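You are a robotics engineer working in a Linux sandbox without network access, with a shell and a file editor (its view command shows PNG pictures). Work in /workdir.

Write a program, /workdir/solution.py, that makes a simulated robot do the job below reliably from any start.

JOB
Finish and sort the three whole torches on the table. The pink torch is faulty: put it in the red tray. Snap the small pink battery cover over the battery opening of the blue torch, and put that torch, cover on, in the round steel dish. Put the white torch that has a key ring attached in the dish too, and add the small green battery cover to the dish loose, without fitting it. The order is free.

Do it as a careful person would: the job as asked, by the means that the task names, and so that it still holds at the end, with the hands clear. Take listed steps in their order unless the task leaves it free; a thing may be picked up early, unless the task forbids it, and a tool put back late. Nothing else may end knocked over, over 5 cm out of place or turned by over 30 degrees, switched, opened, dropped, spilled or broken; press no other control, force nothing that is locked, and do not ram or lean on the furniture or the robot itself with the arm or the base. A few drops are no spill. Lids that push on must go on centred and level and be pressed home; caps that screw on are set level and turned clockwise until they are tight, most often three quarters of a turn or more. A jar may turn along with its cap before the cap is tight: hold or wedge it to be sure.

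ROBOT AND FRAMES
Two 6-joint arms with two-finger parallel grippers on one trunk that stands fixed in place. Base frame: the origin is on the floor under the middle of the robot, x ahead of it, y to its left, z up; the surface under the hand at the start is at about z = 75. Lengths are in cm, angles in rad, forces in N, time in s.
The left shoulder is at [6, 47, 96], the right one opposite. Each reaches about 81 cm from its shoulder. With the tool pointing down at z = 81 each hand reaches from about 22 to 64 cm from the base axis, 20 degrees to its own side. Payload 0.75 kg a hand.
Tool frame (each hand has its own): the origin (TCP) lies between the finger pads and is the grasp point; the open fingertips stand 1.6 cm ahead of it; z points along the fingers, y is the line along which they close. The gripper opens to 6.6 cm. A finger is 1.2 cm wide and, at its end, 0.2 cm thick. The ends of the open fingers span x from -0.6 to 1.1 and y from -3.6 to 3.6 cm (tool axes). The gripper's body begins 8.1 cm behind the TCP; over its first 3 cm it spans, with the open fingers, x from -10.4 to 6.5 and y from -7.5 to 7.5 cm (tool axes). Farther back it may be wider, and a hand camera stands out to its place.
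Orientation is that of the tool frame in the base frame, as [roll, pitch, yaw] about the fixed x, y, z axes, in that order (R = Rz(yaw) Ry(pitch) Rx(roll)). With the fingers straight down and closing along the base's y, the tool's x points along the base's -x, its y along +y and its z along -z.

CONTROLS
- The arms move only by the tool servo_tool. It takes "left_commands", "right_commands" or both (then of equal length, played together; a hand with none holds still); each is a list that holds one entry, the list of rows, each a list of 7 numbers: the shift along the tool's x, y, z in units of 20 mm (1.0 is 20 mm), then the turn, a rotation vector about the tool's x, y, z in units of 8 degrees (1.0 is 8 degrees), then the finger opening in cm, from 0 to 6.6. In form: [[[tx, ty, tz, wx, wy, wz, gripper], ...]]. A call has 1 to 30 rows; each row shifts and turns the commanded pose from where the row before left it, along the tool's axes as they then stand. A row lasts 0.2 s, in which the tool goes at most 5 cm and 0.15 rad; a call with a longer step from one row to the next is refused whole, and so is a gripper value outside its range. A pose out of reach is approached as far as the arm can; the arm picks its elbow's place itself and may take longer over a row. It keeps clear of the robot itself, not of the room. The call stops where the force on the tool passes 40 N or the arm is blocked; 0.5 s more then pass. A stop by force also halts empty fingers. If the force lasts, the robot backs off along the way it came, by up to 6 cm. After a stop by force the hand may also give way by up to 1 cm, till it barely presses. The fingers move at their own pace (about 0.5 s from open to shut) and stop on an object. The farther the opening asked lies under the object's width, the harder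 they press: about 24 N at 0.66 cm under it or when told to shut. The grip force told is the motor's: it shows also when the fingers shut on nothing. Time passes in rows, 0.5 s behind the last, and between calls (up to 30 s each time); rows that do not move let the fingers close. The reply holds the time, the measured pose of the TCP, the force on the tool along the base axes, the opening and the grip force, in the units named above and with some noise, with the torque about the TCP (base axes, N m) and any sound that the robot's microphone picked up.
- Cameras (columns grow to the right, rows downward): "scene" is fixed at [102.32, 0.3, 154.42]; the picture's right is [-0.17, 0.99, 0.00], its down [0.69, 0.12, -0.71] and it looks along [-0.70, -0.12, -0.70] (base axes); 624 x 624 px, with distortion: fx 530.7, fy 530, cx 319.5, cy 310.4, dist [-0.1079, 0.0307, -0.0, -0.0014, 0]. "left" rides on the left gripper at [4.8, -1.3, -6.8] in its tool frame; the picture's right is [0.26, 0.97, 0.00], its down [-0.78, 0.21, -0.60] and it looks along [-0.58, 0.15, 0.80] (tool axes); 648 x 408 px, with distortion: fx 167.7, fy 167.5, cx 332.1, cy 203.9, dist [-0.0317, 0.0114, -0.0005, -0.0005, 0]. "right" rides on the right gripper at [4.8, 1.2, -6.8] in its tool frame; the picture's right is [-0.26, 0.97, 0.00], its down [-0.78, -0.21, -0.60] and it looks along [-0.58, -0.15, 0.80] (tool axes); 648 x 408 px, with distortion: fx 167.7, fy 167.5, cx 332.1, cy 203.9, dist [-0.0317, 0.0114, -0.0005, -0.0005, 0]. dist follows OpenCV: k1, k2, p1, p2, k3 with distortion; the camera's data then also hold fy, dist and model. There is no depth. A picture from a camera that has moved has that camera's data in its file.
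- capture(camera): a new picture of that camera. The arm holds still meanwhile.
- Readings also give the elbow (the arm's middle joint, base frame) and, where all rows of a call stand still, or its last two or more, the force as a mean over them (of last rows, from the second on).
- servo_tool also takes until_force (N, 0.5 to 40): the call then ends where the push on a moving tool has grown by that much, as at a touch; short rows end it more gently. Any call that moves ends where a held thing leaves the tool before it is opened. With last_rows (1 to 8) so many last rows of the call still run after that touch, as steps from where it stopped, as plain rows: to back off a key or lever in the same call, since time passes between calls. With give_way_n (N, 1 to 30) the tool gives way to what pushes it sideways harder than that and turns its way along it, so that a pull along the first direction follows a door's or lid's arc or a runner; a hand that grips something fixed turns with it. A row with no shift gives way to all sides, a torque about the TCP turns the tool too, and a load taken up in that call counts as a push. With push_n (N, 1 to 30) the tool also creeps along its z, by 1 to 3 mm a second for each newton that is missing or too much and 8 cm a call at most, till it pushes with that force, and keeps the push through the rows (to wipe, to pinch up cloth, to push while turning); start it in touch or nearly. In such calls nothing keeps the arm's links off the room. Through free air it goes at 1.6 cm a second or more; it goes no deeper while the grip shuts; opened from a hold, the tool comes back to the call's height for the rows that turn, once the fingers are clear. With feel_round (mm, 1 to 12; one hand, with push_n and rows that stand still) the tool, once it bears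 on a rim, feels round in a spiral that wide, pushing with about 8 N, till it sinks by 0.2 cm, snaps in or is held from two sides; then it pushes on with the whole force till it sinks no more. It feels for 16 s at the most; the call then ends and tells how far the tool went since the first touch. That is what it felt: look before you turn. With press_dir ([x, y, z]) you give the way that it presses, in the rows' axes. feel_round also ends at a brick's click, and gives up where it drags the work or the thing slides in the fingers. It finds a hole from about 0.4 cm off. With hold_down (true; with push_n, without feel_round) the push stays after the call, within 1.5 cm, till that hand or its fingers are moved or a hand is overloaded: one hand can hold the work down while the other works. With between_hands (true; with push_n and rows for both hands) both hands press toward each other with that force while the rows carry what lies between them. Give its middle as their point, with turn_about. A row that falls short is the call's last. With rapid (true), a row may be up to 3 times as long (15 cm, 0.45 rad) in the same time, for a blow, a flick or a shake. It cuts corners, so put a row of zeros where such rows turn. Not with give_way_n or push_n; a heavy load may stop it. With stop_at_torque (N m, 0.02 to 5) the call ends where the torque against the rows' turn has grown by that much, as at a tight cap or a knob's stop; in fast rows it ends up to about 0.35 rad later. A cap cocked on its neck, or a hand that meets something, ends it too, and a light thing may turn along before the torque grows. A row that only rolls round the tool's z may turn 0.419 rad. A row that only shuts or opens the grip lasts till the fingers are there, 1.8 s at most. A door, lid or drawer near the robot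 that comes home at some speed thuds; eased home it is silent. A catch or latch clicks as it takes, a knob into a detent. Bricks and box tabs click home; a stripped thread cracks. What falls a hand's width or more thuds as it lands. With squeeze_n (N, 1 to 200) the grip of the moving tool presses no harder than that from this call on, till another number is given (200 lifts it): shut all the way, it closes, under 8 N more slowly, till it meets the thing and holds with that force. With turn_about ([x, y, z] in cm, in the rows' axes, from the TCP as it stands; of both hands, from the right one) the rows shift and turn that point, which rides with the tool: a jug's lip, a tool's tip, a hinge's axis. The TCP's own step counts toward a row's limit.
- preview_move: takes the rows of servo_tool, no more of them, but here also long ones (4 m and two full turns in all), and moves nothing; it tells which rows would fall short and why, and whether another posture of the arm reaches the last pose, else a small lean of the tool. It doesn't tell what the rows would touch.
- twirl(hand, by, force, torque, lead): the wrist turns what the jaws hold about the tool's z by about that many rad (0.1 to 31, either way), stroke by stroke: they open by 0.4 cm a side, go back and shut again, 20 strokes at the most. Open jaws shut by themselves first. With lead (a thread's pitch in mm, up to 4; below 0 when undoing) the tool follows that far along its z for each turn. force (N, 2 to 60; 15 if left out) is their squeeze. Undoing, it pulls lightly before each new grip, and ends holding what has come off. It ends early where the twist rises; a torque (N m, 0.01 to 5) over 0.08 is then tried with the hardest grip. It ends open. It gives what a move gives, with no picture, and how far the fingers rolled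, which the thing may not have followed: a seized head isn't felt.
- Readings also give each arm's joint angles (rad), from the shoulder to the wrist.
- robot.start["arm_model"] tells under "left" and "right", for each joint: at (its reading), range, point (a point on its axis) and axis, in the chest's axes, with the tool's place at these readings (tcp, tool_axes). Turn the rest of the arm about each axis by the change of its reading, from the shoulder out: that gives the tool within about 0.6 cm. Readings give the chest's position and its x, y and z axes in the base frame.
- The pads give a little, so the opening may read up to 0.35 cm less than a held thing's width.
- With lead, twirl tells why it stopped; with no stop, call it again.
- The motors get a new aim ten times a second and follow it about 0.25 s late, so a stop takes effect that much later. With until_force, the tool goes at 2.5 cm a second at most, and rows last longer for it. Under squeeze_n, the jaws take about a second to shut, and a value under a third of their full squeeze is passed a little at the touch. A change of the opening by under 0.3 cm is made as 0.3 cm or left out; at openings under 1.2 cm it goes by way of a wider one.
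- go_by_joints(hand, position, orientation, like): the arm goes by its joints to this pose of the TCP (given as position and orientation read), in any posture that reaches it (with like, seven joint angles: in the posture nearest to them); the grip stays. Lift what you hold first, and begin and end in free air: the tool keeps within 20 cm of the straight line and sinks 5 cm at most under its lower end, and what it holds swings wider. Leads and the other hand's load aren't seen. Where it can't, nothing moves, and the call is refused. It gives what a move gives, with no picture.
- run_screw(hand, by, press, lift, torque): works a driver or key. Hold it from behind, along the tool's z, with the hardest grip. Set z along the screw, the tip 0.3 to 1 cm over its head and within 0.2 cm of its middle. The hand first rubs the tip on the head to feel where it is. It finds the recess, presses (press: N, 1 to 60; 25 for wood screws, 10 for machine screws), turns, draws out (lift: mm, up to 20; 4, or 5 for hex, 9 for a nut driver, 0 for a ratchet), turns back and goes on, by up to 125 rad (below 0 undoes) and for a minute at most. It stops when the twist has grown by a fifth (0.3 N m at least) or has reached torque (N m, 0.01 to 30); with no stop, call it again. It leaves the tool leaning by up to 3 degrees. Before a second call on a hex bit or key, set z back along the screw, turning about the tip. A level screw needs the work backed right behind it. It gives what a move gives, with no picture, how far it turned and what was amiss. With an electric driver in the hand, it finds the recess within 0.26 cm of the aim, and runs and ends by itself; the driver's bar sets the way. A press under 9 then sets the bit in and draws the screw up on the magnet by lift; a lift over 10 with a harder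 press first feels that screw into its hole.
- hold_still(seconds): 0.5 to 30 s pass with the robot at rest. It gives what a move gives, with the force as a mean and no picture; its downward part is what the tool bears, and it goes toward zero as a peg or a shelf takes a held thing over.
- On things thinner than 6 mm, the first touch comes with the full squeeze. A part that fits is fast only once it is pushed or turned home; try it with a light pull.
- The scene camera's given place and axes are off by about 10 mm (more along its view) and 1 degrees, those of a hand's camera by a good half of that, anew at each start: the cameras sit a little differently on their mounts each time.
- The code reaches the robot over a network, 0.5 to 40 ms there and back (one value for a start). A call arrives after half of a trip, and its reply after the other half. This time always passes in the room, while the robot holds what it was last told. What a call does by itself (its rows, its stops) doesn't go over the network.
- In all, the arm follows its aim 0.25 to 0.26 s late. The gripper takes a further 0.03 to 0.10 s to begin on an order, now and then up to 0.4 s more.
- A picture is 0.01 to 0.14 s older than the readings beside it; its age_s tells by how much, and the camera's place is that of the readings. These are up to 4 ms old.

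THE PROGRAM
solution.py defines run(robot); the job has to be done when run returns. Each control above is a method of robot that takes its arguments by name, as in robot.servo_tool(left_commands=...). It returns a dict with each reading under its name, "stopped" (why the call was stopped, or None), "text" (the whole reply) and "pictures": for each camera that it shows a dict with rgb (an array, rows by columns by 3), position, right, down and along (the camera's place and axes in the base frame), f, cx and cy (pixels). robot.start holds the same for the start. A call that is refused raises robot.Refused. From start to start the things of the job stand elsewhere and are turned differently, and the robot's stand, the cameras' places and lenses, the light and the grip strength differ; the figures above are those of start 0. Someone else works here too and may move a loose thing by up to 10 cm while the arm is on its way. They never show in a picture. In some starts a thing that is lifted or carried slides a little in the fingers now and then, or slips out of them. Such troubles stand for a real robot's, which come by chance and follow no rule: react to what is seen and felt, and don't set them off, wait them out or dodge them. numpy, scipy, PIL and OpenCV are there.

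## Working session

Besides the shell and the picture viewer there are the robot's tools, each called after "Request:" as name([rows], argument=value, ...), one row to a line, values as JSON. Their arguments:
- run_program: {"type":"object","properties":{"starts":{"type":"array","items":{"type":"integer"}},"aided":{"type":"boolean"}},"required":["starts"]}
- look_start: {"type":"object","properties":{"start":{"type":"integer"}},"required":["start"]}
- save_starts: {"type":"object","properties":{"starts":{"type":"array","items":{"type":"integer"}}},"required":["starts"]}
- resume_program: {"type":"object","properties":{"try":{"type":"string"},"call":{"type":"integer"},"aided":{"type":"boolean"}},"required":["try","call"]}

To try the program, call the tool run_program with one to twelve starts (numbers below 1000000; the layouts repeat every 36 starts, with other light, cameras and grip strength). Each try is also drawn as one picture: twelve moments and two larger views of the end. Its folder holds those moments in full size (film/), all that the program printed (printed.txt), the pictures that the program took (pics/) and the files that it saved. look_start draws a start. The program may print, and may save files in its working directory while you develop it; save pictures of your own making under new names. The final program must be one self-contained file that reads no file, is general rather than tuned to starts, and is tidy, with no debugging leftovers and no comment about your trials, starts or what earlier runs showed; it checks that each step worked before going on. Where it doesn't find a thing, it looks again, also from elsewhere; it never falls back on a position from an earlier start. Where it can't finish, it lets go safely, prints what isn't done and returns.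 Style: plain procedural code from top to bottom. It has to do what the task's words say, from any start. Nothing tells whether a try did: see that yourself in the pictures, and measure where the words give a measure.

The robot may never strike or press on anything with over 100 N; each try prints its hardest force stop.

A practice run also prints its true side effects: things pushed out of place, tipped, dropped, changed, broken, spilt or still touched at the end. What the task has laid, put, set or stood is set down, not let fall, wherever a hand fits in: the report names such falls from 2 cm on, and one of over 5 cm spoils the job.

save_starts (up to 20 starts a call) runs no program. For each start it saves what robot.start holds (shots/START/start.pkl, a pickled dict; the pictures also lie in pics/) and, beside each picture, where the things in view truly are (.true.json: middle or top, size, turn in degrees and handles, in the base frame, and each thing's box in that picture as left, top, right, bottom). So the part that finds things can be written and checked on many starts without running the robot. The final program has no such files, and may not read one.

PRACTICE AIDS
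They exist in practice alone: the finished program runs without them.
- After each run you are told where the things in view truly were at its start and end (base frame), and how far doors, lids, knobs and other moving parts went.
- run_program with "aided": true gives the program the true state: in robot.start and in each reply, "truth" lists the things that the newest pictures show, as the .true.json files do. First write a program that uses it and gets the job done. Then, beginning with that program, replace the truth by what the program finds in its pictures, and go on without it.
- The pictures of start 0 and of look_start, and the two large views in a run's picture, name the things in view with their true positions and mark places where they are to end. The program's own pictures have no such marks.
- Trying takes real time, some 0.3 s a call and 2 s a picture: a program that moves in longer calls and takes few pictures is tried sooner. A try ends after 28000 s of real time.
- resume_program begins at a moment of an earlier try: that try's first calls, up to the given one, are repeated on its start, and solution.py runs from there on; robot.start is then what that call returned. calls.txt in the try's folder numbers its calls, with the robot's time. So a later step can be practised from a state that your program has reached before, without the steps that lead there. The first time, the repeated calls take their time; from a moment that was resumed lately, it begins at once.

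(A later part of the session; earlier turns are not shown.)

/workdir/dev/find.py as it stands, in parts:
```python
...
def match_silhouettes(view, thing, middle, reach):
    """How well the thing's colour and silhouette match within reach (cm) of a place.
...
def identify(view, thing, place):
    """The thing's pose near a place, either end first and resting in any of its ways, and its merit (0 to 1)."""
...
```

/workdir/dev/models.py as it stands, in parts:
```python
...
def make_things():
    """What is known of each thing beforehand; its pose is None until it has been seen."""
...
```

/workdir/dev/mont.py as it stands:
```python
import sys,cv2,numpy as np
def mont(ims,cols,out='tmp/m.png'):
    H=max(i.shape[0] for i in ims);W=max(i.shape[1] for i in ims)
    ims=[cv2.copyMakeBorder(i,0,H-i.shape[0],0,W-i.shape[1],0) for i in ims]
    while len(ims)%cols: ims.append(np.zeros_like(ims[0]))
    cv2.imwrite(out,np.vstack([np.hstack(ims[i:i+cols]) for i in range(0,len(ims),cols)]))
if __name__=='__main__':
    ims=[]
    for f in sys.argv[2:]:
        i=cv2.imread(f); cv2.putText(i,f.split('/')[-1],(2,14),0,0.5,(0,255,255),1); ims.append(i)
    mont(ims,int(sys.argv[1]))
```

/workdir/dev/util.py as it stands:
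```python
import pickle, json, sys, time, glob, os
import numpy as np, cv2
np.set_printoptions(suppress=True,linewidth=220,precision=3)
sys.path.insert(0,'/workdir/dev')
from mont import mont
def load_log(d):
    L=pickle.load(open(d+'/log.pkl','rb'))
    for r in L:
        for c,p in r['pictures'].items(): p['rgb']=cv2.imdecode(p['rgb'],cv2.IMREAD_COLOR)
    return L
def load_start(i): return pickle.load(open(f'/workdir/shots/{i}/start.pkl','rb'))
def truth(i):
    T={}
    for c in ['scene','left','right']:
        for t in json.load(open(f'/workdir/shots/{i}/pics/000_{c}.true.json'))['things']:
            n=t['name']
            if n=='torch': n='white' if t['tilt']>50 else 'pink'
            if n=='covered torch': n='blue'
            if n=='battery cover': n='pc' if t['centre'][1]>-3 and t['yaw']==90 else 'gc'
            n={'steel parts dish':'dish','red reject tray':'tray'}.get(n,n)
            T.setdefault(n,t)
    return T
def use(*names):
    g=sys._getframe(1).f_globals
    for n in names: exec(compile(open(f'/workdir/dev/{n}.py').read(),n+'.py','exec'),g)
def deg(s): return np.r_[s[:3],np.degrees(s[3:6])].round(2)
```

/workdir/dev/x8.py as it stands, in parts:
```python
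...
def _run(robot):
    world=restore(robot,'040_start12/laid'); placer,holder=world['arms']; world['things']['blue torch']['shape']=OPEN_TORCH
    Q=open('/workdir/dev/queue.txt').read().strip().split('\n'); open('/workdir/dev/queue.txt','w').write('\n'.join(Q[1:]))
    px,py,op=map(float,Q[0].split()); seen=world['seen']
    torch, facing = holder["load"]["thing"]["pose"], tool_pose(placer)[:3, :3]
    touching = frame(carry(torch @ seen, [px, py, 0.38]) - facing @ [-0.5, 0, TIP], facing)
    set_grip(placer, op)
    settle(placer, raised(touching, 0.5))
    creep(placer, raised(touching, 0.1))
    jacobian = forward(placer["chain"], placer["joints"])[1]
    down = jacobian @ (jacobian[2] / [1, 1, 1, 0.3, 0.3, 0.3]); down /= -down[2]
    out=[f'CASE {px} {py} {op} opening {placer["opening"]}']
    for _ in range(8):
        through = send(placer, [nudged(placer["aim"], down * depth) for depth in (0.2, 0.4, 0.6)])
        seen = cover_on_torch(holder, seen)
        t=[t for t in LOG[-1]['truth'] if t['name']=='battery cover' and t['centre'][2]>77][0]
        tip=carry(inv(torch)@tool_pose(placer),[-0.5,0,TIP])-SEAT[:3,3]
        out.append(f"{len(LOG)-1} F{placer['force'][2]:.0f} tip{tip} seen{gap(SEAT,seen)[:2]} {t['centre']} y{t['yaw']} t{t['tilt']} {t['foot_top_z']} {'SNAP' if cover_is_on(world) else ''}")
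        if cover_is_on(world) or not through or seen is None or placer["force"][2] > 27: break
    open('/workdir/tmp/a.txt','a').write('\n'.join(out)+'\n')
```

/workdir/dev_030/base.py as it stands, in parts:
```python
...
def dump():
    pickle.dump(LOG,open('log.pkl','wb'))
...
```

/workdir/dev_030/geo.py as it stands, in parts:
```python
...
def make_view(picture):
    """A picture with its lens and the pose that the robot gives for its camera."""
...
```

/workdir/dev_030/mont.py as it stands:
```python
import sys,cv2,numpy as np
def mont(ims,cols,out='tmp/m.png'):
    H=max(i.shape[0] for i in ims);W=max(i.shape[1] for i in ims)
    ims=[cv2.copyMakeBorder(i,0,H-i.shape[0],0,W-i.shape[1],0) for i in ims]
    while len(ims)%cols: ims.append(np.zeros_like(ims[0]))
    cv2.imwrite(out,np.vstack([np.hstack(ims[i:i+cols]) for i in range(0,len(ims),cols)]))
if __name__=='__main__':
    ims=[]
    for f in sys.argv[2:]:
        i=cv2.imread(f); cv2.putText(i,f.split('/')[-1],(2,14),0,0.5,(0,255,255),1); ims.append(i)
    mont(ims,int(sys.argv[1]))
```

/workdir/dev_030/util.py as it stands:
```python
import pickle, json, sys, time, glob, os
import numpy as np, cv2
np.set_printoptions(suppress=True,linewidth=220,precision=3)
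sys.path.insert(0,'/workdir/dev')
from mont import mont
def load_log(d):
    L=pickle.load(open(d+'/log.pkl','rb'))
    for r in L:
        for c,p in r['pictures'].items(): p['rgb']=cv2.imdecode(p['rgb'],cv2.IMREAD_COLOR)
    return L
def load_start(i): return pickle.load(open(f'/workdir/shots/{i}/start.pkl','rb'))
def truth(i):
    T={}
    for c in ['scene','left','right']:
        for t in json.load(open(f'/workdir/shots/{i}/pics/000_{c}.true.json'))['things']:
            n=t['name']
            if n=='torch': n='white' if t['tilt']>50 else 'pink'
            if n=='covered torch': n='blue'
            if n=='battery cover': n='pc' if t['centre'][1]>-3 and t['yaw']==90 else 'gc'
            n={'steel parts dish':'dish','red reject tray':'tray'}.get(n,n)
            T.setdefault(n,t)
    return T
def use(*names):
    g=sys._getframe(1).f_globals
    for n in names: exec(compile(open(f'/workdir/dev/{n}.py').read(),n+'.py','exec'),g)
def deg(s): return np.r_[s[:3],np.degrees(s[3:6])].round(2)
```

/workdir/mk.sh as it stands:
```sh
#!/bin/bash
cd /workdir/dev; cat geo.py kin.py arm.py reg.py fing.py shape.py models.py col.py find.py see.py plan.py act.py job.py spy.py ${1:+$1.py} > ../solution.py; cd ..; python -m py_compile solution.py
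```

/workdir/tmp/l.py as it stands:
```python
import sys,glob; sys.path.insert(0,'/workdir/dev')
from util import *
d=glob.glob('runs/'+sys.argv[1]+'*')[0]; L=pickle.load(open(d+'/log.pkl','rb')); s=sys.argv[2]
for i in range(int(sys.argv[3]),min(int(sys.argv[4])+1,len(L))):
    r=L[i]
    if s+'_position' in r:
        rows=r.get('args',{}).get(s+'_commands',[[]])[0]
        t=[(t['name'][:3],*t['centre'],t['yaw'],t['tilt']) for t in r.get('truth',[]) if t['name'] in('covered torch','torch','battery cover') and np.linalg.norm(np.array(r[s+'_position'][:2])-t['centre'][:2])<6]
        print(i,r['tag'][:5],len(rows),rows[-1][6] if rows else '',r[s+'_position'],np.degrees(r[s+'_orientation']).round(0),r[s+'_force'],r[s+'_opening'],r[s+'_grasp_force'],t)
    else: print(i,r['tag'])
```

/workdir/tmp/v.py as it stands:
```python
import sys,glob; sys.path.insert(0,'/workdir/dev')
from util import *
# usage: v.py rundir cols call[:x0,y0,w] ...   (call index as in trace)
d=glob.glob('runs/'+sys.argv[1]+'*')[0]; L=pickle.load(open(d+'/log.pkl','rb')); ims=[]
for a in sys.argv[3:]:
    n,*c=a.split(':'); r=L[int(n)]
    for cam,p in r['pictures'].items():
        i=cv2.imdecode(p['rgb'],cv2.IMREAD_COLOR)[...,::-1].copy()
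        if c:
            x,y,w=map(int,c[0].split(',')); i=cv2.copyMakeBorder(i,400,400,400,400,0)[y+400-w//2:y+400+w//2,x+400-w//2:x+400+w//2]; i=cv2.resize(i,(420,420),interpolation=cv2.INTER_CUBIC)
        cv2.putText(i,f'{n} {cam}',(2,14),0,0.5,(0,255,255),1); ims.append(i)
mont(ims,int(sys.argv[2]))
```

Request:
resume_program(try="040_start12", call=123, aided=true)

```text
start 12: the program ran to its end; ended at 237 s after 21 calls; force stops 0; side effects: blue torch is still touched; picture: runs/045_start12/film.png
truly, at the start (base frame, cm): torch middle [53.6, 12.0, 76.5], turned 139.0 degrees; red reject tray middle [29.0, 20.5, 76.7], turned 102.0 degrees; covered torch middle [41.9, -3.9, 76.5], turned 96.0 degrees; steel parts dish middle [47.5, -19.2, 76.7], turned -158.0 degrees; battery cover middle [26.5, -19.2, 75.2], turned 7.0 degrees; torch middle [69.9, -27.9, 76.2], turned -69.0 degrees; pliers middle [34.9, 78.8, 75.8], turned 180.0 degrees; screw jar middle [51.0, 61.0, 78.0], turned 90.0 degrees; press lever middle [58.9, 46.2, 100.2], turned to -0.0 degrees (shut 0.0, open 100.0); kitchen scale middle [61.0, 74.0, 75.9], turned 90.0 degrees; battery cover middle [40.0, 5.0, 75.2], turned 90.0 degrees; light module middle [63.1, -7.0, 75.5], turned -96.0 degrees; press ram middle [64.0, 42.0, 91.0], slid to -0.0 (shut 0.0, open 5.2); light module middle [67.0, -10.9, 75.5], turned -80.0 degrees; light module middle [63.4, -1.1, 75.7], turned -131.0 degrees; kitchen scale tare button middle [69.6, 79.5, 76.9], slid to -0.0 (shut 0.0, open 0.2)
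truly, at the end (base frame, cm): torch middle [53.6, 12.0, 76.5], turned 139.0 degrees; red reject tray middle [37.3, 18.8, 76.7], turned 102.0 degrees; covered torch middle [32.0, -1.5, 76.5], turned 90.0 degrees; steel parts dish middle [47.5, -19.2, 76.7], turned -158.0 degrees; battery cover middle [26.5, -19.2, 75.2], turned 7.0 degrees; torch middle [69.9, -27.9, 76.2], turned -69.0 degrees; mating upper half middle [62.0, 8.8, 75.7], turned 41.0 degrees; light module middle [63.1, -7.0, 75.5], turned -96.0 degrees; light module middle [63.4, -1.1, 75.7], turned -131.0 degrees; lower shell middle [63.5, 4.9, 75.7], turned 71.0 degrees; light module middle [66.6, -2.7, 75.7], turned -106.0 degrees; light module middle [67.3, -5.5, 75.7], turned 59.0 degrees; light module middle [67.0, -10.9, 75.5], turned -80.0 degrees; mating upper half middle [68.0, 4.3, 75.7], turned -166.0 degrees; mating upper half middle [69.1, 1.3, 75.9], turned 112.0 degrees; mating upper half middle [69.9, 8.5, 75.5], turned 161.0 degrees
truly, parts that move: press lever turns from 0 (shut) to 100 (open) degrees: -0 at the start, -0 to -0 on the way, -0 at the end; press ram slides from 0 (shut) to 52 (open) mm: -0 at the start, -0 to -0 on the way, -0 at the end; kitchen scale tare button slides from 0 (shut) to 2 (open) mm: -0 at the start, -0 to -0 on the way, -0 at the end
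Traceback (most recent call last):
  File "solution.py", line 1585, in run
    try: _run(Spy(robot))
         ~~~~^^^^^^^^^^^^
  File "solution.py", line 1628, in _run
    t=[t for t in LOG[-1]['truth'] if t['name']=='battery cover' and t['centre'][2]>77][0]
      ~~~~~~~~~~~~~~~~~~~~~~~~~~~~~~~~~~~~~~~~~~~~~~~~~~~~~~~~~~~~~~~~~~~~~~~~~~~~~~~~~^^^
IndexError: list index out of range
```

Request:
resume_program(try="040_start12", call=123, aided=true)

```text
start 12: the program ran to its end; ended at 240 s after 24 calls; force stops 0; side effects: blue torch is still touched; blue torch/cap is still touched; picture: runs/046_start12/film.png
truly, at the start (base frame, cm): torch middle [53.6, 12.0, 76.5], turned 139.0 degrees; red reject tray middle [29.0, 20.5, 76.7], turned 102.0 degrees; covered torch middle [41.9, -3.9, 76.5], turned 96.0 degrees; steel parts dish middle [47.5, -19.2, 76.7], turned -158.0 degrees; battery cover middle [26.5, -19.2, 75.2], turned 7.0 degrees; torch middle [69.9, -27.9, 76.2], turned -69.0 degrees; pliers middle [34.9, 78.8, 75.8], turned 180.0 degrees; screw jar middle [51.0, 61.0, 78.0], turned 90.0 degrees; press lever middle [58.9, 46.2, 100.2], turned to -0.0 degrees (shut 0.0, open 100.0); kitchen scale middle [61.0, 74.0, 75.9], turned 90.0 degrees; battery cover middle [40.0, 5.0, 75.2], turned 90.0 degrees; light module middle [63.1, -7.0, 75.5], turned -96.0 degrees; press ram middle [64.0, 42.0, 91.0], slid to -0.0 (shut 0.0, open 5.2); light module middle [67.0, -10.9, 75.5], turned -80.0 degrees; light module middle [63.4, -1.1, 75.7], turned -131.0 degrees; kitchen scale tare button middle [69.6, 79.5, 76.9], slid to -0.0 (shut 0.0, open 0.2)
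truly, at the end (base frame, cm): torch middle [53.6, 12.0, 76.5], turned 139.0 degrees; red reject tray middle [37.3, 18.8, 76.7], turned 102.0 degrees; covered torch middle [32.0, -1.5, 76.5], turned 90.0 degrees; steel parts dish middle [47.5, -19.2, 76.7], turned -158.0 degrees; battery cover middle [26.5, -19.2, 75.2], turned 7.0 degrees; torch middle [69.9, -27.9, 76.2], turned -69.0 degrees; battery cover middle [32.0, -2.2, 78.4], turned 92.0 degrees; light module middle [63.1, -7.0, 75.5], turned -96.0 degrees; light module middle [63.4, -1.1, 75.7], turned -131.0 degrees; mating upper half middle [62.0, 8.8, 75.7], turned 41.0 degrees; lower shell middle [63.5, 4.9, 75.7], turned 71.0 degrees; light module middle [66.6, -2.7, 75.7], turned -106.0 degrees; light module middle [67.3, -5.5, 75.7], turned 59.0 degrees; light module middle [67.0, -10.9, 75.5], turned -80.0 degrees; mating upper half middle [68.0, 4.3, 75.7], turned -166.0 degrees; mating upper half middle [69.1, 1.3, 75.9], turned 112.0 degrees
truly, parts that move: press lever turns from 0 (shut) to 100 (open) degrees: -0 at the start, -0 to -0 on the way, -0 at the end; press ram slides from 0 (shut) to 52 (open) mm: -0 at the start, -0 to -0 on the way, -0 at the end; kitchen scale tare button slides from 0 (shut) to 2 (open) mm: -0 at the start, -0 to -0 on the way, -0 at the end
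```

```bash
cat /workdir/tmp/a.txt
```

```text
CASE 0.0 0.0 0.0 opening 0.0
18 F8 tip[ 0.08 -0.02  0.46] seen[0.05 0.04] [32.0, -2.3, 78.5] y92.0 t7 [78.1, 79.0] 
20 F10 tip[0.11 0.01 0.43] seen[0.07 0.05] [32.0, -2.3, 78.5] y91.0 t7 [78.0, 79.0] 
22 F14 tip[0.11 0.01 0.38] seen[0.07 0.05] [32.0, -2.3, 78.5] y92.0 t7 [78.0, 79.0] 
24 F16 tip[ 0.18 -0.02  0.28] seen[ 0.08 -0.  ] [32.0, -2.3, 78.4] y92.0 t11 [77.8, 79.0] SNAP
CASE 0.5 0.0 0.0 opening 0.0
17 F8 tip[0.64 0.09 0.42] seen[0.11 0.04] [32.0, -2.2, 78.5] y92.0 t7 [78.0, 79.0] 
19 F10 tip[0.63 0.11 0.4 ] seen[0.1  0.03] [32.0, -2.2, 78.5] y92.0 t7 [78.0, 79.0] 
21 F12 tip[0.71 0.12 0.31] seen[0.14 0.05] [32.0, -2.2, 78.5] y92.0 t13 [77.8, 79.1] 
23 F17 tip[0.69 0.12 0.28] seen[0.13 0.04] [32.0, -2.2, 78.5] y92.0 t14 [77.8, 79.2] 
25 F21 tip[0.7  0.13 0.27] seen[0.13 0.04] [32.0, -2.2, 78.5] y92.0 t14 [77.8, 79.2] 
27 F25 tip[0.73 0.15 0.26] seen[0.13 0.06] [32.0, -2.2, 78.5] y92.0 t15 [77.8, 79.2] 
29 F28 tip[0.73 0.13 0.24] seen[0.1  0.11] [32.0, -2.2, 78.5] y92.0 t15 [77.8, 79.2] 
CASE -0.4 0.0 0.0 opening 0.0
16 F9 tip[-0.31 -0.02  0.45] seen[0.12 0.01] [32.0, -2.2, 78.5] y92.0 t6 [78.1, 78.9] 
18 F10 tip[-0.26 -0.02  0.41] seen[0.13 0.01] [32.0, -2.2, 78.5] y92.0 t6 [78.0, 78.9] 
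20 F14 tip[-0.25 -0.01  0.4 ] seen[0.13 0.02] [32.0, -2.2, 78.5] y92.0 t6 [78.0, 78.9] 
22 F17 tip[-0.24  0.    0.37] seen[0.13 0.02] [32.0, -2.2, 78.5] y92.0 t5 [78.0, 78.9] 
24 F19 tip[-0.18  0.04  0.35] seen[ 0.07 -0.01] [32.0, -2.2, 78.4] y92.0 t7 [77.9, 78.9] SNAP
CASE 0.3 0.2 0.0 opening 0.0
16 F6 tip[0.31 0.06 0.45] seen[0.03 0.  ] [32.1, -2.3, 78.5] y86.0 t7 [78.0, 79.0] 
18 F10 tip[0.32 0.07 0.43] seen[0.04 0.02] [32.1, -2.3, 78.5] y85.0 t7 [78.0, 79.0] 
20 F11 tip[0.37 0.12 0.38] seen[0.1  0.05] [32.0, -2.3, 78.5] y85.0 t8 [78.0, 79.0] 
22 F15 tip[0.41 0.15 0.34] seen[0.11 0.04] [32.0, -2.2, 78.4] y86.0 t10 [77.9, 79.0] 
24 F19 tip[0.51 0.16 0.21] seen[0.14 0.04] [32.0, -2.2, 78.3] y86.0 t10 [77.8, 78.9] SNAP
CASE 0.3 0.0 0.6 opening 0.56
18 F7 tip[0.41 0.   0.4 ] seen[0.12 0.03] [32.0, -2.2, 78.5] y91.0 t7 [78.0, 79.0] 
20 F9 tip[0.45 0.05 0.35] seen[0.13 0.04] [32.0, -2.2, 78.5] y91.0 t8 [78.0, 79.0] 
22 F14 tip[0.46 0.1  0.34] seen[0.11 0.04] [32.0, -2.2, 78.5] y91.0 t8 [78.0, 79.0] 
24 F16 tip[0.53 0.16 0.17] seen[ 0.1  -0.01] [32.0, -2.2, 78.4] y92.0 t13 [77.7, 79.0] SNAP
```

```bash
cd /workdir; cat runs/045_start12/trace.txt | cut -c1-200; python tmp/l.py 045 left 0 21 | cut -c1-130;  python tmp/v.py 045 3 21:324,200,200; cp tmp/m.png tmp/m1.png; python tmp/v.py 044 3 16:324,200,200 20:324,200,200 24:324,200,200; python -c "
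import cv2,numpy as np
a=cv2.imread('tmp/m1.png'); b=cv2.imread('tmp/m.png'); cv2.imwrite('tmp/m.png',np.hstack([a[:420,:420],b[:420]]))"
```

```text
13       T [('cov', 32.1, -1.6, 76.5, 89.0, 7), ('bat', 32.1, -2.3, 78.5, 91.0, 7)]
13  cover 0.64 [ 0.07  0.03  0.    0.   -0.    1.7 ] [ 0.08  0.03  0.    0.   -0.    1.1 ]
15       T [('cov', 32.1, -1.6, 76.5, 89.0, 7), ('bat', 32.1, -2.2, 78.5, 91.0, 7)]
15  cover 0.64 [ 0.08  0.03  0.    0.   -0.    1.1 ] [ 0.11 -0.    0.    0.   -0.    1.  ]
17       T [('cov', 32.1, -1.6, 76.5, 89.0, 7), ('bat', 32.0, -2.2, 78.5, 91.0, 8)]
17  cover 0.65 [ 0.11 -0.    0.    0.   -0.    1.  ] [ 0.11  0.01  0.    0.   -0.    0.9 ]
19       T [('cov', 32.1, -1.6, 76.5, 90.0, 7), ('bat', 31.9, -2.2, 78.5, 95.0, 26)]
19  cover 0.57 [ 0.11  0.01  0.    0.   -0.    0.9 ] [ 0.19  0.08  0.    0.   -0.   -1.2 ]
20 !! heard: thud, thud
21       T [('cov', 32.0, -1.5, 76.5, 90.0, 7)]
21  cover 0.11 [ 0.19  0.08  0.    0.   -0.   -1.2 ] [ 0.37 -0.03  0.    0.   -0.   -2.  ]
Traceback (most recent call last):
  File "solution.py", line 1585, in run
    try: _run(Spy(robot))
         ~~~~^^^^^^^^^^^^
  File "solution.py", line 1628, in _run
    t=[t for t in LOG[-1]['truth'] if t['name']=='battery cover' and t['centre'][2]>77][0]
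      ~~~~~~~~~~~~~~~~~~~~~~~~~~~~~~~~~~~~~~~~~~~~~~~~~~~~~~~~~~~~~~~~~~~~~~~~~~~~~~~~~^^^
IndexError: list index out of range
21 real time 13
0 start 0  [32.56, -1.39, 81.41] [177. -32. -84.] [4.4, -6.2, -1.6] 1.68 0.1 [('cov', 32.1, -1.6, 76.5, 89.0, 7), ('bat', 32.1, -2
1 servo 3 0.0 [32.54, -1.39, 81.42] [177. -32. -84.] [2.9, -2.2, -1.6] 0.0 21.8 [('cov', 32.1, -1.6, 76.5, 89.0, 7), ('bat', 32.1,
2 servo 5 0.0 [32.86, -1.16, 81.08] [177. -32. -84.] [-1.8, 3.5, 1.1] 0.0 21.5 [('cov', 32.1, -1.6, 76.5, 89.0, 7), ('bat', 32.1, 
3 servo 5 0.0 [32.83, -1.26, 81.13] [177. -33. -85.] [1.8, -3.0, -0.8] 0.0 22.5 [('cov', 32.1, -1.6, 76.5, 89.0, 7), ('bat', 32.1,
4 servo 5 0.0 [32.79, -1.03, 80.98] [177. -32. -84.] [-0.6, 1.2, -1.6] 0.0 22.0 [('cov', 32.1, -1.6, 76.5, 89.0, 7), ('bat', 32.1,
5 servo 1 0.0 [32.77, -1.08, 81.0] [177. -32. -84.] [1.5, 1.4, 0.7] 0.0 21.4 [('cov', 32.1, -1.6, 76.5, 89.0, 7), ('bat', 32.1, -2
6 servo 1 0.0 [32.8, -1.16, 81.03] [177. -33. -85.] [1.9, -0.4, 2.0] 0.0 22.0 [('cov', 32.1, -1.6, 76.5, 89.0, 7), ('bat', 32.1, -
7 servo 1 0.0 [32.85, -1.23, 81.07] [178. -33. -85.] [2.6, -2.9, 2.2] 0.0 22.5 [('cov', 32.1, -1.6, 76.5, 89.0, 7), ('bat', 32.1, 
8 servo 1 0.0 [32.86, -1.29, 81.1] [178. -33. -85.] [1.9, -1.6, 3.6] 0.0 22.3 [('cov', 32.1, -1.6, 76.5, 89.0, 7), ('bat', 32.1, -
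9 servo 1 0.0 [32.75, -1.28, 81.0] [178. -33. -85.] [2.8, -5.0, 4.1] 0.0 21.6 [('cov', 32.1, -1.6, 76.5, 89.0, 7), ('bat', 32.1, -
10 servo 1 0.0 [32.75, -1.22, 80.94] [178. -33. -85.] [2.2, -5.1, 4.6] 0.0 22.2 [('cov', 32.1, -1.6, 76.5, 89.0, 7), ('bat', 32.1,
11 servo 1 0.0 [32.77, -1.07, 80.68] [178. -33. -85.] [-5.5, 5.9, 4.3] 0.0 21.7 [('cov', 32.1, -1.6, 76.5, 89.0, 7), ('bat', 32.1,
12 servo 3 0.0 [32.77, -1.03, 80.56] [177. -33. -85.] [-0.4, 0.1, 7.3] 0.0 21.5 [('cov', 32.1, -1.6, 76.5, 89.0, 7), ('bat', 32.1,
13 capture
14 servo 3 0.0 [32.79, -1.0, 80.51] [177. -33. -85.] [5.0, -6.3, 10.9] 0.0 21.7 [('cov', 32.1, -1.6, 76.5, 89.0, 7), ('bat', 32.1,
15 capture
16 servo 3 0.0 [32.76, -0.96, 80.47] [177. -33. -84.] [5.2, -8.4, 13.2] 0.0 22.2 [('cov', 32.1, -1.6, 76.5, 89.0, 7), ('bat', 32.0
17 capture
18 servo 3 0.0 [32.78, -0.87, 80.34] [177. -33. -84.] [4.6, -6.7, 9.6] 0.0 21.8 [('cov', 32.1, -1.6, 76.5, 90.0, 7), ('bat', 32.0,
19 capture
20 servo 3 0.0 [32.85, -0.48, 79.7] [177. -32. -84.] [0.9, -0.3, 14.2] 0.0 22.1 [('cov', 32.0, -1.5, 76.5, 90.0, 7)]
21 capture
```

View /workdir/tmp/m.png

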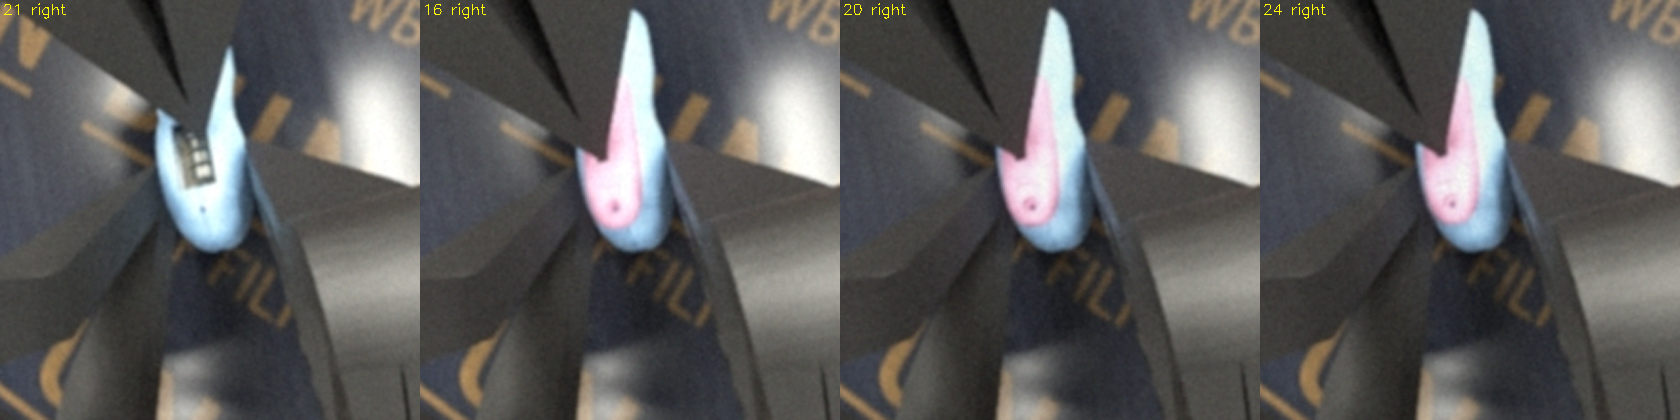

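```bash
cd /workdir; python - <<'E'
s=open('dev/x8.py').read()
s=s.replace("for _ in range(8):","for _ in range(14):").replace("(0.2, 0.4, 0.6)","(0.2, 0.4)").replace("t['centre'][2]>77][0]","t['centre'][2]>77]\n        if not t: out.append('GONE'); break\n        t=t[0]")
open('dev/x8.py','w').write(s)
E
./mk.sh x8; : > tmp/a.txt; printf -- '-0.35 -0.25 0.7\n-0.35 0.3 0.7\n-0.75 -0.1 0.7\n0.3 -0.25 0.7\n' > dev/queue.txt
```

```text
(no output)
```

Request:
resume_program(try="040_start12", call=123, aided=true)

```text
start 12: the program ran to its end; ended at 237 s after 24 calls; force stops 0; side effects: blue torch is still touched; blue torch/cap is still touched; picture: runs/047_start12/film.png
truly, at the start (base frame, cm): torch middle [53.6, 12.0, 76.5], turned 139.0 degrees; red reject tray middle [29.0, 20.5, 76.7], turned 102.0 degrees; covered torch middle [41.9, -3.9, 76.5], turned 96.0 degrees; steel parts dish middle [47.5, -19.2, 76.7], turned -158.0 degrees; battery cover middle [26.5, -19.2, 75.2], turned 7.0 degrees; torch middle [69.9, -27.9, 76.2], turned -69.0 degrees; pliers middle [34.9, 78.8, 75.8], turned 180.0 degrees; screw jar middle [51.0, 61.0, 78.0], turned 90.0 degrees; press lever middle [58.9, 46.2, 100.2], turned to -0.0 degrees (shut 0.0, open 100.0); kitchen scale middle [61.0, 74.0, 75.9], turned 90.0 degrees; battery cover middle [40.0, 5.0, 75.2], turned 90.0 degrees; light module middle [63.1, -7.0, 75.5], turned -96.0 degrees; press ram middle [64.0, 42.0, 91.0], slid to -0.0 (shut 0.0, open 5.2); light module middle [67.0, -10.9, 75.5], turned -80.0 degrees; light module middle [63.4, -1.1, 75.7], turned -131.0 degrees; kitchen scale tare button middle [69.6, 79.5, 76.9], slid to -0.0 (shut 0.0, open 0.2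)
truly, at the end (base frame, cm): torch middle [53.6, 12.0, 76.5], turned 139.0 degrees; red reject tray middle [37.3, 18.8, 76.7], turned 102.0 degrees; covered torch middle [32.1, -1.6, 76.5], turned 90.0 degrees; steel parts dish middle [47.5, -19.2, 76.7], turned -158.0 degrees; battery cover middle [26.5, -19.2, 75.2], turned 7.0 degrees; torch middle [69.9, -27.9, 76.2], turned -69.0 degrees; battery cover middle [32.0, -2.3, 78.4], turned 92.0 degrees; light module middle [63.1, -7.0, 75.5], turned -96.0 degrees; light module middle [63.4, -1.1, 75.7], turned -131.0 degrees; mating upper half middle [62.0, 8.8, 75.7], turned 41.0 degrees; lower shell middle [63.5, 4.9, 75.7], turned 71.0 degrees; light module middle [66.6, -2.7, 75.7], turned -106.0 degrees; light module middle [67.3, -5.5, 75.7], turned 59.0 degrees; light module middle [67.0, -10.9, 75.5], turned -80.0 degrees; mating upper half middle [68.0, 4.3, 75.7], turned -166.0 degrees; mating upper half middle [69.1, 1.3, 75.9], turned 112.0 degrees
truly, parts that move: press lever turns from 0 (shut) to 100 (open) degrees: -0 at the start, -0 to -0 on the way, -0 at the end; press ram slides from 0 (shut) to 52 (open) mm: -0 at the start, -0 to -0 on the way, -0 at the end; kitchen scale tare button slides from 0 (shut) to 2 (open) mm: -0 at the start, -0 to -0 on the way, -0 at the end
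```

Request:
resume_program(try="040_start12", call=123, aided=true)

```text
start 12: the program ran to its end; ended at 242 s after 30 calls; force stops 0; side effects: blue torch is still touched; blue torch/cap is still touched; picture: runs/048_start12/film.png
truly, at the start (base frame, cm): torch middle [53.6, 12.0, 76.5], turned 139.0 degrees; red reject tray middle [29.0, 20.5, 76.7], turned 102.0 degrees; covered torch middle [41.9, -3.9, 76.5], turned 96.0 degrees; steel parts dish middle [47.5, -19.2, 76.7], turned -158.0 degrees; battery cover middle [26.5, -19.2, 75.2], turned 7.0 degrees; torch middle [69.9, -27.9, 76.2], turned -69.0 degrees; pliers middle [34.9, 78.8, 75.8], turned 180.0 degrees; screw jar middle [51.0, 61.0, 78.0], turned 90.0 degrees; press lever middle [58.9, 46.2, 100.2], turned to -0.0 degrees (shut 0.0, open 100.0); kitchen scale middle [61.0, 74.0, 75.9], turned 90.0 degrees; battery cover middle [40.0, 5.0, 75.2], turned 90.0 degrees; light module middle [63.1, -7.0, 75.5], turned -96.0 degrees; press ram middle [64.0, 42.0, 91.0], slid to -0.0 (shut 0.0, open 5.2); light module middle [67.0, -10.9, 75.5], turned -80.0 degrees; light module middle [63.4, -1.1, 75.7], turned -131.0 degrees; kitchen scale tare button middle [69.6, 79.5, 76.9], slid to -0.0 (shut 0.0, open 0.2)
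truly, at the end (base frame, cm): torch middle [53.6, 12.0, 76.5], turned 139.0 degrees; red reject tray middle [37.3, 18.8, 76.7], turned 102.0 degrees; covered torch middle [32.0, -1.5, 76.5], turned 90.0 degrees; steel parts dish middle [47.5, -19.2, 76.7], turned -158.0 degrees; battery cover middle [26.5, -19.2, 75.2], turned 7.0 degrees; torch middle [69.9, -27.9, 76.2], turned -69.0 degrees; battery cover middle [31.9, -2.2, 78.4], turned 93.0 degrees; light module middle [63.1, -7.0, 75.5], turned -96.0 degrees; light module middle [63.4, -1.1, 75.7], turned -131.0 degrees; mating upper half middle [62.0, 8.8, 75.7], turned 41.0 degrees; lower shell middle [63.5, 4.9, 75.7], turned 71.0 degrees; light module middle [66.6, -2.7, 75.7], turned -106.0 degrees; light module middle [67.3, -5.5, 75.7], turned 59.0 degrees; light module middle [67.0, -10.9, 75.5], turned -80.0 degrees; mating upper half middle [68.0, 4.3, 75.7], turned -166.0 degrees; mating upper half middle [69.1, 1.3, 75.9], turned 112.0 degrees
truly, parts that move: press lever turns from 0 (shut) to 100 (open) degrees: -0 at the start, -0 to -0 on the way, -0 at the end; press ram slides from 0 (shut) to 52 (open) mm: -0 at the start, -0 to -0 on the way, -0 at the end; kitchen scale tare button slides from 0 (shut) to 2 (open) mm: -0 at the start, -0 to -0 on the way, -0 at the end
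```

Request:
resume_program(try="040_start12", call=123, aided=true)

```text
start 12: the program ran to its end; ended at 241 s after 28 calls; force stops 0; side effects: blue torch is still touched; blue torch/cap is still touched; picture: runs/049_start12/film.png
truly, at the start (base frame, cm): torch middle [53.6, 12.0, 76.5], turned 139.0 degrees; red reject tray middle [29.0, 20.5, 76.7], turned 102.0 degrees; covered torch middle [41.9, -3.9, 76.5], turned 96.0 degrees; steel parts dish middle [47.5, -19.2, 76.7], turned -158.0 degrees; battery cover middle [26.5, -19.2, 75.2], turned 7.0 degrees; torch middle [69.9, -27.9, 76.2], turned -69.0 degrees; pliers middle [34.9, 78.8, 75.8], turned 180.0 degrees; screw jar middle [51.0, 61.0, 78.0], turned 90.0 degrees; press lever middle [58.9, 46.2, 100.2], turned to -0.0 degrees (shut 0.0, open 100.0); kitchen scale middle [61.0, 74.0, 75.9], turned 90.0 degrees; battery cover middle [40.0, 5.0, 75.2], turned 90.0 degrees; light module middle [63.1, -7.0, 75.5], turned -96.0 degrees; press ram middle [64.0, 42.0, 91.0], slid to -0.0 (shut 0.0, open 5.2); light module middle [67.0, -10.9, 75.5], turned -80.0 degrees; light module middle [63.4, -1.1, 75.7], turned -131.0 degrees; kitchen scale tare button middle [69.6, 79.5, 76.9], slid to -0.0 (shut 0.0, open 0.2)
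truly, at the end (base frame, cm): torch middle [53.6, 12.0, 76.5], turned 139.0 degrees; red reject tray middle [37.3, 18.8, 76.7], turned 102.0 degrees; covered torch middle [32.0, -1.5, 76.5], turned 90.0 degrees; steel parts dish middle [47.5, -19.2, 76.7], turned -158.0 degrees; battery cover middle [26.5, -19.2, 75.2], turned 7.0 degrees; torch middle [69.9, -27.9, 76.2], turned -69.0 degrees; battery cover middle [32.0, -2.2, 78.4], turned 88.0 degrees; light module middle [63.1, -7.0, 75.5], turned -96.0 degrees; light module middle [63.4, -1.1, 75.7], turned -131.0 degrees; mating upper half middle [62.0, 8.8, 75.7], turned 41.0 degrees; lower shell middle [63.5, 4.9, 75.7], turned 71.0 degrees; light module middle [66.6, -2.7, 75.7], turned -106.0 degrees; light module middle [67.3, -5.5, 75.7], turned 59.0 degrees; light module middle [67.0, -10.9, 75.5], turned -80.0 degrees; mating upper half middle [68.0, 4.3, 75.7], turned -166.0 degrees; mating upper half middle [69.1, 1.3, 75.9], turned 112.0 degrees
truly, parts that move: press lever turns from 0 (shut) to 100 (open) degrees: -0 at the start, -0 to -0 on the way, -0 at the end; press ram slides from 0 (shut) to 52 (open) mm: -0 at the start, -0 to -0 on the way, -0 at the end; kitchen scale tare button slides from 0 (shut) to 2 (open) mm: -0 at the start, -0 to -0 on the way, -0 at the end
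```

Request:
resume_program(try="040_start12", call=123, aided=true)

```text
start 12: the program ran to its end; ended at 238 s after 26 calls; force stops 0; side effects: blue torch is still touched; blue torch/cap is still touched; picture: runs/050_start12/film.png
truly, at the start (base frame, cm): torch middle [53.6, 12.0, 76.5], turned 139.0 degrees; red reject tray middle [29.0, 20.5, 76.7], turned 102.0 degrees; covered torch middle [41.9, -3.9, 76.5], turned 96.0 degrees; steel parts dish middle [47.5, -19.2, 76.7], turned -158.0 degrees; battery cover middle [26.5, -19.2, 75.2], turned 7.0 degrees; torch middle [69.9, -27.9, 76.2], turned -69.0 degrees; pliers middle [34.9, 78.8, 75.8], turned 180.0 degrees; screw jar middle [51.0, 61.0, 78.0], turned 90.0 degrees; press lever middle [58.9, 46.2, 100.2], turned to -0.0 degrees (shut 0.0, open 100.0); kitchen scale middle [61.0, 74.0, 75.9], turned 90.0 degrees; battery cover middle [40.0, 5.0, 75.2], turned 90.0 degrees; light module middle [63.1, -7.0, 75.5], turned -96.0 degrees; press ram middle [64.0, 42.0, 91.0], slid to -0.0 (shut 0.0, open 5.2); light module middle [67.0, -10.9, 75.5], turned -80.0 degrees; light module middle [63.4, -1.1, 75.7], turned -131.0 degrees; kitchen scale tare button middle [69.6, 79.5, 76.9], slid to -0.0 (shut 0.0, open 0.2)
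truly, at the end (base frame, cm): torch middle [53.6, 12.0, 76.5], turned 139.0 degrees; red reject tray middle [37.3, 18.8, 76.7], turned 102.0 degrees; covered torch middle [32.1, -1.6, 76.5], turned 90.0 degrees; steel parts dish middle [47.5, -19.2, 76.7], turned -158.0 degrees; battery cover middle [26.5, -19.2, 75.2], turned 7.0 degrees; torch middle [69.9, -27.9, 76.2], turned -69.0 degrees; battery cover middle [32.0, -2.2, 78.3], turned 90.0 degrees; light module middle [63.1, -7.0, 75.5], turned -96.0 degrees; mating upper half middle [62.0, 8.8, 75.7], turned 41.0 degrees; light module middle [63.4, -1.1, 75.7], turned -131.0 degrees; lower shell middle [63.5, 4.9, 75.7], turned 71.0 degrees; light module middle [66.6, -2.7, 75.7], turned -106.0 degrees; light module middle [67.3, -5.5, 75.7], turned 59.0 degrees; light module middle [67.0, -10.9, 75.5], turned -80.0 degrees; mating upper half middle [68.0, 4.3, 75.7], turned -166.0 degrees; mating upper half middle [69.1, 1.3, 75.9], turned 112.0 degrees
truly, parts that move: press lever turns from 0 (shut) to 100 (open) degrees: -0 at the start, -0 to -0 on the way, -0 at the end; press ram slides from 0 (shut) to 52 (open) mm: -0 at the start, -0 to -0 on the way, -0 at the end; kitchen scale tare button slides from 0 (shut) to 2 (open) mm: -0 at the start, -0 to -0 on the way, -0 at the end
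```

```bash
cat /workdir/tmp/a.txt
```

```text
CASE -0.35 -0.25 0.7 opening 0.78
16 F8 tip[-0.17 -0.34  0.46] seen[0.09 0.02] [32.1, -2.3, 78.5] y91.0 t7 [78.1, 79.0] 
18 F9 tip[-0.18 -0.32  0.43] seen[0.09 0.06] [32.0, -2.3, 78.5] y91.0 t7 [78.1, 79.0] 
20 F11 tip[-0.18 -0.31  0.42] seen[0.09 0.06] [32.0, -2.3, 78.5] y91.0 t7 [78.1, 79.0] 
22 F13 tip[-0.17 -0.29  0.39] seen[0.1  0.07] [32.0, -2.3, 78.5] y91.0 t7 [78.0, 78.9] 
24 F14 tip[-0.11 -0.28  0.32] seen[ 0.06 -0.  ] [32.0, -2.3, 78.4] y92.0 t7 [77.9, 78.9] SNAP
CASE -0.35 0.3 0.7 opening 0.78
18 F6 tip[-0.25  0.24  0.42] seen[0.13 0.03] [32.0, -2.2, 78.5] y92.0 t7 [78.1, 79.0] 
20 F6 tip[-0.19  0.28  0.39] seen[0.14 0.04] [32.0, -2.2, 78.5] y92.0 t7 [78.0, 78.9] 
22 F10 tip[-0.16  0.28  0.36] seen[0.13 0.04] [32.0, -2.2, 78.5] y92.0 t6 [78.0, 78.9] 
24 F12 tip[-0.15  0.31  0.36] seen[0.15 0.04] [32.0, -2.2, 78.5] y92.0 t7 [78.0, 78.9] 
26 F13 tip[-0.09  0.29  0.35] seen[0.14 0.04] [32.0, -2.2, 78.5] y92.0 t7 [78.0, 78.9] 
28 F16 tip[-0.07  0.29  0.31] seen[0.14 0.04] [32.0, -2.2, 78.5] y92.0 t6 [78.0, 78.9] 
30 F18 tip[-0.06  0.33  0.24] seen[0.13 0.02] [31.9, -2.2, 78.4] y93.0 t7 [77.9, 78.9] SNAP
CASE -0.75 -0.1 0.7 opening 0.77
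18 F5 tip[-0.65 -0.1   0.41] seen[0.11 0.21] [32.0, -2.2, 78.5] y91.0 t6 [78.1, 79.0] 
20 F6 tip[-0.57 -0.05  0.36] seen[0.12 0.22] [32.0, -2.2, 78.5] y90.0 t6 [78.1, 78.9] 
22 F10 tip[-0.54 -0.02  0.34] seen[0.1  0.26] [32.0, -2.2, 78.5] y89.0 t6 [78.1, 78.9] 
24 F12 tip[-0.54  0.    0.34] seen[0.12 0.28] [32.0, -2.2, 78.5] y89.0 t6 [78.1, 78.9] 
26 F13 tip[-0.53  0.04  0.24] seen[0.11 0.26] [32.0, -2.2, 78.4] y89.0 t5 [78.0, 78.8] 
28 F16 tip[-0.48  0.07  0.16] seen[0.11 0.25] [32.0, -2.2, 78.4] y88.0 t5 [77.9, 78.8] SNAP
CASE 0.3 -0.25 0.7 opening 0.78
16 F6 tip[ 0.41 -0.27  0.45] seen[ 0.1  -0.01] [32.1, -2.2, 78.5] y91.0 t7 [78.1, 79.0] 
18 F8 tip[ 0.37 -0.29  0.43] seen[ 0.08 -0.  ] [32.1, -2.3, 78.5] y90.0 t7 [78.1, 79.0] 
20 F9 tip[ 0.4  -0.27  0.4 ] seen[ 0.1 -0. ] [32.1, -2.2, 78.5] y91.0 t7 [78.0, 79.0] 
22 F11 tip[ 0.44 -0.25  0.38] seen[0.12 0.01] [32.1, -2.2, 78.5] y90.0 t8 [78.0, 79.0] 
24 F15 tip[ 0.42 -0.23  0.34] seen[0.11 0.02] [32.1, -2.2, 78.4] y90.0 t9 [77.9, 79.0] 
26 F16 tip[ 0.5  -0.22  0.2 ] seen[0.09 0.01] [32.0, -2.2, 78.3] y90.0 t9 [77.8, 78.9] SNAP
```

```bash
cd /workdir; ls shots | tr '\n' ' '; cat > tmp/c8.py <<'E'
import sys; sys.path.insert(0,'dev')
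from util import *
use('geo','kin','arm','reg','fing','shape','models','col','find')
N={'pink torch':'pink','blue torch':'blue','white torch':'white','pink cover':'pc','green cover':'gc'}
def job(i):
    v=make_view(load_start(i)['pictures']['scene']); T=truth(i); th=make_things(); o={}
    for n,k in N.items():
        if k not in T: continue
        t=th[n]; t0=time.time(); grid,sc=match_silhouettes(v,t,(46,-3),(29,47)); best=sc.max((0,1)); r=[]
        while best.max()>0.4 and len(r)<6:
            p=grid[np.unravel_index(best.argmax(),best.shape)]; s=best.max(); best[np.linalg.norm(grid-p,axis=-1)<0.7*t['length']]=0
            m,pose=identify(v,t,p); near=min(T,key=lambda q:np.linalg.norm(p-T[q]['centre'][:2])); d=np.linalg.norm(p-T[near]['centre'][:2])
            r.append((near if d<(7 if near in('dish','tray') else 3) else '?',round(float(s),2),round(float(m),2),p.round().tolist()))
        o[k]=r
    return i,o
import multiprocessing as mp
ids=sorted(int(d) for d in os.listdir('shots'))
with mp.Pool(2) as p: R=p.map(job,ids)
pickle.dump(R,open('tmp/c8.pkl','wb'))
for k in N.values():
    tr=sorted((max([x[2] for x in o[k] if x[0]==k],default=0),i) for i,o in R if k in o); print(k,'true low',tr[:5])
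    fa={}
    for i,o in R:
        for x in o.get(k,[]):
            if x[0]!=k: fa.setdefault(x[0],[]).append((x[2],x[1],i,x[3]))
    for q,l in fa.items(): print('   false',q,sorted(l)[::-1][:3])
E
time python tmp/c8.py
```

```text
0 1 10 1000 1001 1002 1003 1004 1005 1006 1007 1008 1009 1010 1011 1012 1013 1014 1015 1016 1017 1018 1019 11 12 13 14 15 16 17 18 19 2 20 21 22 23 24 25 26 27 28 29 3 30 31 32 33 34 35 4 5 6 7 8 9 pink true low [(0, 3), (0, 1006), (0, 1009), (0, 1015), (0, 1016)]
   false hair tie [(0.4, 0.48, 1008, [67.0, -36.0]), (0.36, 0.47, 0, [68.0, -36.0])]
   false ? [(0.91, 0.85, 1015, [37.0, -2.0]), (0.9, 0.84, 1016, [44.0, 5.0]), (0.87, 0.77, 1009, [46.0, -1.0])]
   false pc [(0.56, 0.49, 6, [37.0, 0.0]), (0.43, 0.41, 1007, [38.0, 10.0]), (0.39, 0.43, 7, [30.0, 4.0])]
   false tuck box [(0.52, 0.55, 31, [60.0, -47.0]), (0.43, 0.48, 22, [66.0, -50.0]), (0.37, 0.4, 1003, [61.0, -50.0])]
   false tuck box lid [(0.56, 0.61, 26, [74.0, -43.0]), (0.36, 0.43, 1014, [69.0, -49.0])]
blue true low [(0, 2), (0, 3), (0, 12), (0, 29), (0, 1006)]
   false ? [(0.89, 0.87, 1012, [26.0, -15.0]), (0.85, 0.83, 3, [25.0, 5.0]), (0.84, 0.8, 1015, [22.0, -21.0])]
   false press ram [(0.45, 0.54, 12, [66.0, 44.0]), (0.42, 0.41, 3, [64.0, 41.0])]
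   false tray [(0.44, 0.48, 29, [33.0, 32.0]), (0.43, 0.51, 1016, [37.0, 37.0])]
white true low [(0, 3), (0, 15), (0, 1011), (0, 1015), (0, 1016)]
   false ? [(0.9, 0.83, 1016, [63.0, -30.0]), (0.85, 0.83, 1011, [71.0, -31.0]), (0.85, 0.77, 3, [68.0, -25.0])]
   false dish [(0.54, 0.67, 11, [46.0, -30.0]), (0.54, 0.62, 1017, [52.0, -18.0]), (0.54, 0.6, 11, [52.0, -25.0])]
   false mating upper half [(0.69, 0.66, 1009, [58.0, 6.0]), (0.68, 0.56, 23, [58.0, 7.0]), (0.64, 0.6, 18, [52.0, 10.0])]
   false press ram [(0.56, 0.67, 12, [61.0, 42.0])]
   false hair tie [(0.44, 0.55, 31, [62.0, -45.0]), (0.42, 0.55, 1012, [66.0, -37.0]), (0.42, 0.54, 25, [64.0, -40.0])]
   false tuck box lid [(0.42, 0.53, 27, [74.0, -45.0])]
pc true low [(0, 3), (0, 12), (0, 1006), (0, 1009), (0, 1016)]
   false pink [(0.63, 0.61, 4, [46.0, 21.0]), (0.63, 0.6, 1001, [42.0, 6.0]), (0.62, 0.58, 35, [42.0, 1.0])]
   false ? [(0.95, 0.89, 1019, [38.0, 7.0]), (0.94, 0.88, 1016, [32.0, 2.0]), (0.94, 0.87, 1009, [36.0, 3.0])]
   false light module [(0.52, 0.44, 1010, [58.0, 2.0]), (0.49, 0.53, 1009, [58.0, -6.0]), (0.48, 0.45, 28, [58.0, -2.0])]
   false tuck box [(0.54, 0.47, 22, [67.0, -50.0]), (0.45, 0.53, 1008, [65.0, -39.0])]
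   false hair tie [(0.43, 0.5, 1001, [60.0, -44.0])]
   false tuck box lid [(0.48, 0.55, 1014, [66.0, -49.0])]
gc true low [(0, 10), (0, 12), (0, 1006), (0, 1011), (0, 1012)]
   false ? [(0.93, 0.86, 1015, [30.0, -29.0]), (0.93, 0.86, 10, [25.0, -10.0]), (0.91, 0.83, 1011, [44.0, -34.0])]
real	7m9.866s
user	13m52.672s
sys	0m2.561s
```

```bash
cd /workdir; python - <<'E'
import pickle,sys; sys.path.insert(0,'dev')
from util import *
R=pickle.load(open('tmp/c8.pkl','rb'))
for k in('pink','blue','white','pc','gc'):
    tr=[];fa=[]
    for i,o in R:
        if k not in o: continue
        T=truth(i); d=[np.linalg.norm(np.array(x[3])-T[k]['centre'][:2]) for x in o[k]]
        tr.append((max([x[2] for x,e in zip(o[k],d) if e<5.5],default=0),i)); fa+=[(x[2],x[1],x[0],i,x[3]) for x,e in zip(o[k],d) if e>=5.5]
    print(k,len(tr),sorted(tr)[:6]); print('  ',sorted(fa)[::-1][:6])
E
```

```text
pink 56 [(0.78, 22), (0.78, 1017), (0.79, 20), (0.79, 1001), (0.8, 34), (0.81, 16)]
   [(0.56, 0.61, 'tuck box lid', 26, [74.0, -43.0]), (0.56, 0.49, 'pc', 6, [37.0, 0.0]), (0.55, 0.57, '?', 1009, [74.0, -45.0]), (0.55, 0.49, '?', 1005, [66.0, -44.0]), (0.54, 0.51, '?', 26, [75.0, -49.0]), (0.52, 0.55, 'tuck box', 31, [60.0, -47.0])]
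blue 56 [(0.73, 1001), (0.74, 18), (0.74, 31), (0.76, 1005), (0.76, 1006), (0.77, 34)]
   [(0.64, 0.5, '?', 11, [46.0, 40.0]), (0.6, 0.59, '?', 1009, [68.0, 15.0]), (0.56, 0.65, '?', 1001, [63.0, 13.0]), (0.56, 0.47, '?', 11, [50.0, 40.0]), (0.55, 0.56, '?', 17, [48.0, 41.0]), (0.55, 0.55, '?', 14, [42.0, 44.0])]
white 56 [(0.77, 34), (0.78, 1), (0.78, 1002), (0.79, 9), (0.8, 10), (0.8, 1001)]
   [(0.71, 0.68, '?', 12, [60.0, 8.0]), (0.69, 0.66, 'mating upper half', 1009, [58.0, 6.0]), (0.68, 0.56, 'mating upper half', 23, [58.0, 7.0]), (0.64, 0.6, 'mating upper half', 18, [52.0, 10.0]), (0.64, 0.58, 'mating upper half', 1007, [60.0, 15.0]), (0.63, 0.56, 'mating upper half', 8, [55.0, 8.0])]
pc 56 [(0.81, 1005), (0.88, 26), (0.91, 22), (0.92, 18), (0.92, 23), (0.92, 31)]
   [(0.64, 0.62, '?', 1009, [46.0, 1.0]), (0.63, 0.61, 'pink', 4, [46.0, 21.0]), (0.63, 0.6, 'pink', 1001, [42.0, 6.0]), (0.63, 0.58, '?', 31, [38.0, -9.0]), (0.62, 0.58, 'pink', 35, [42.0, 1.0]), (0.62, 0.56, '?', 24, [45.0, -9.0])]
gc 56 [(0.84, 9), (0.86, 1010), (0.87, 1001), (0.88, 34), (0.89, 12), (0.89, 15)]
   [(0.56, 0.63, '?', 1009, [69.0, 20.0]), (0.56, 0.51, '?', 1016, [61.0, 18.0]), (0.55, 0.53, '?', 7, [60.0, 23.0]), (0.55, 0.51, '?', 30, [64.0, 25.0]), (0.55, 0.5, '?', 28, [64.0, 18.0]), (0.55, 0.44, '?', 1006, [70.0, 16.0])]
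```

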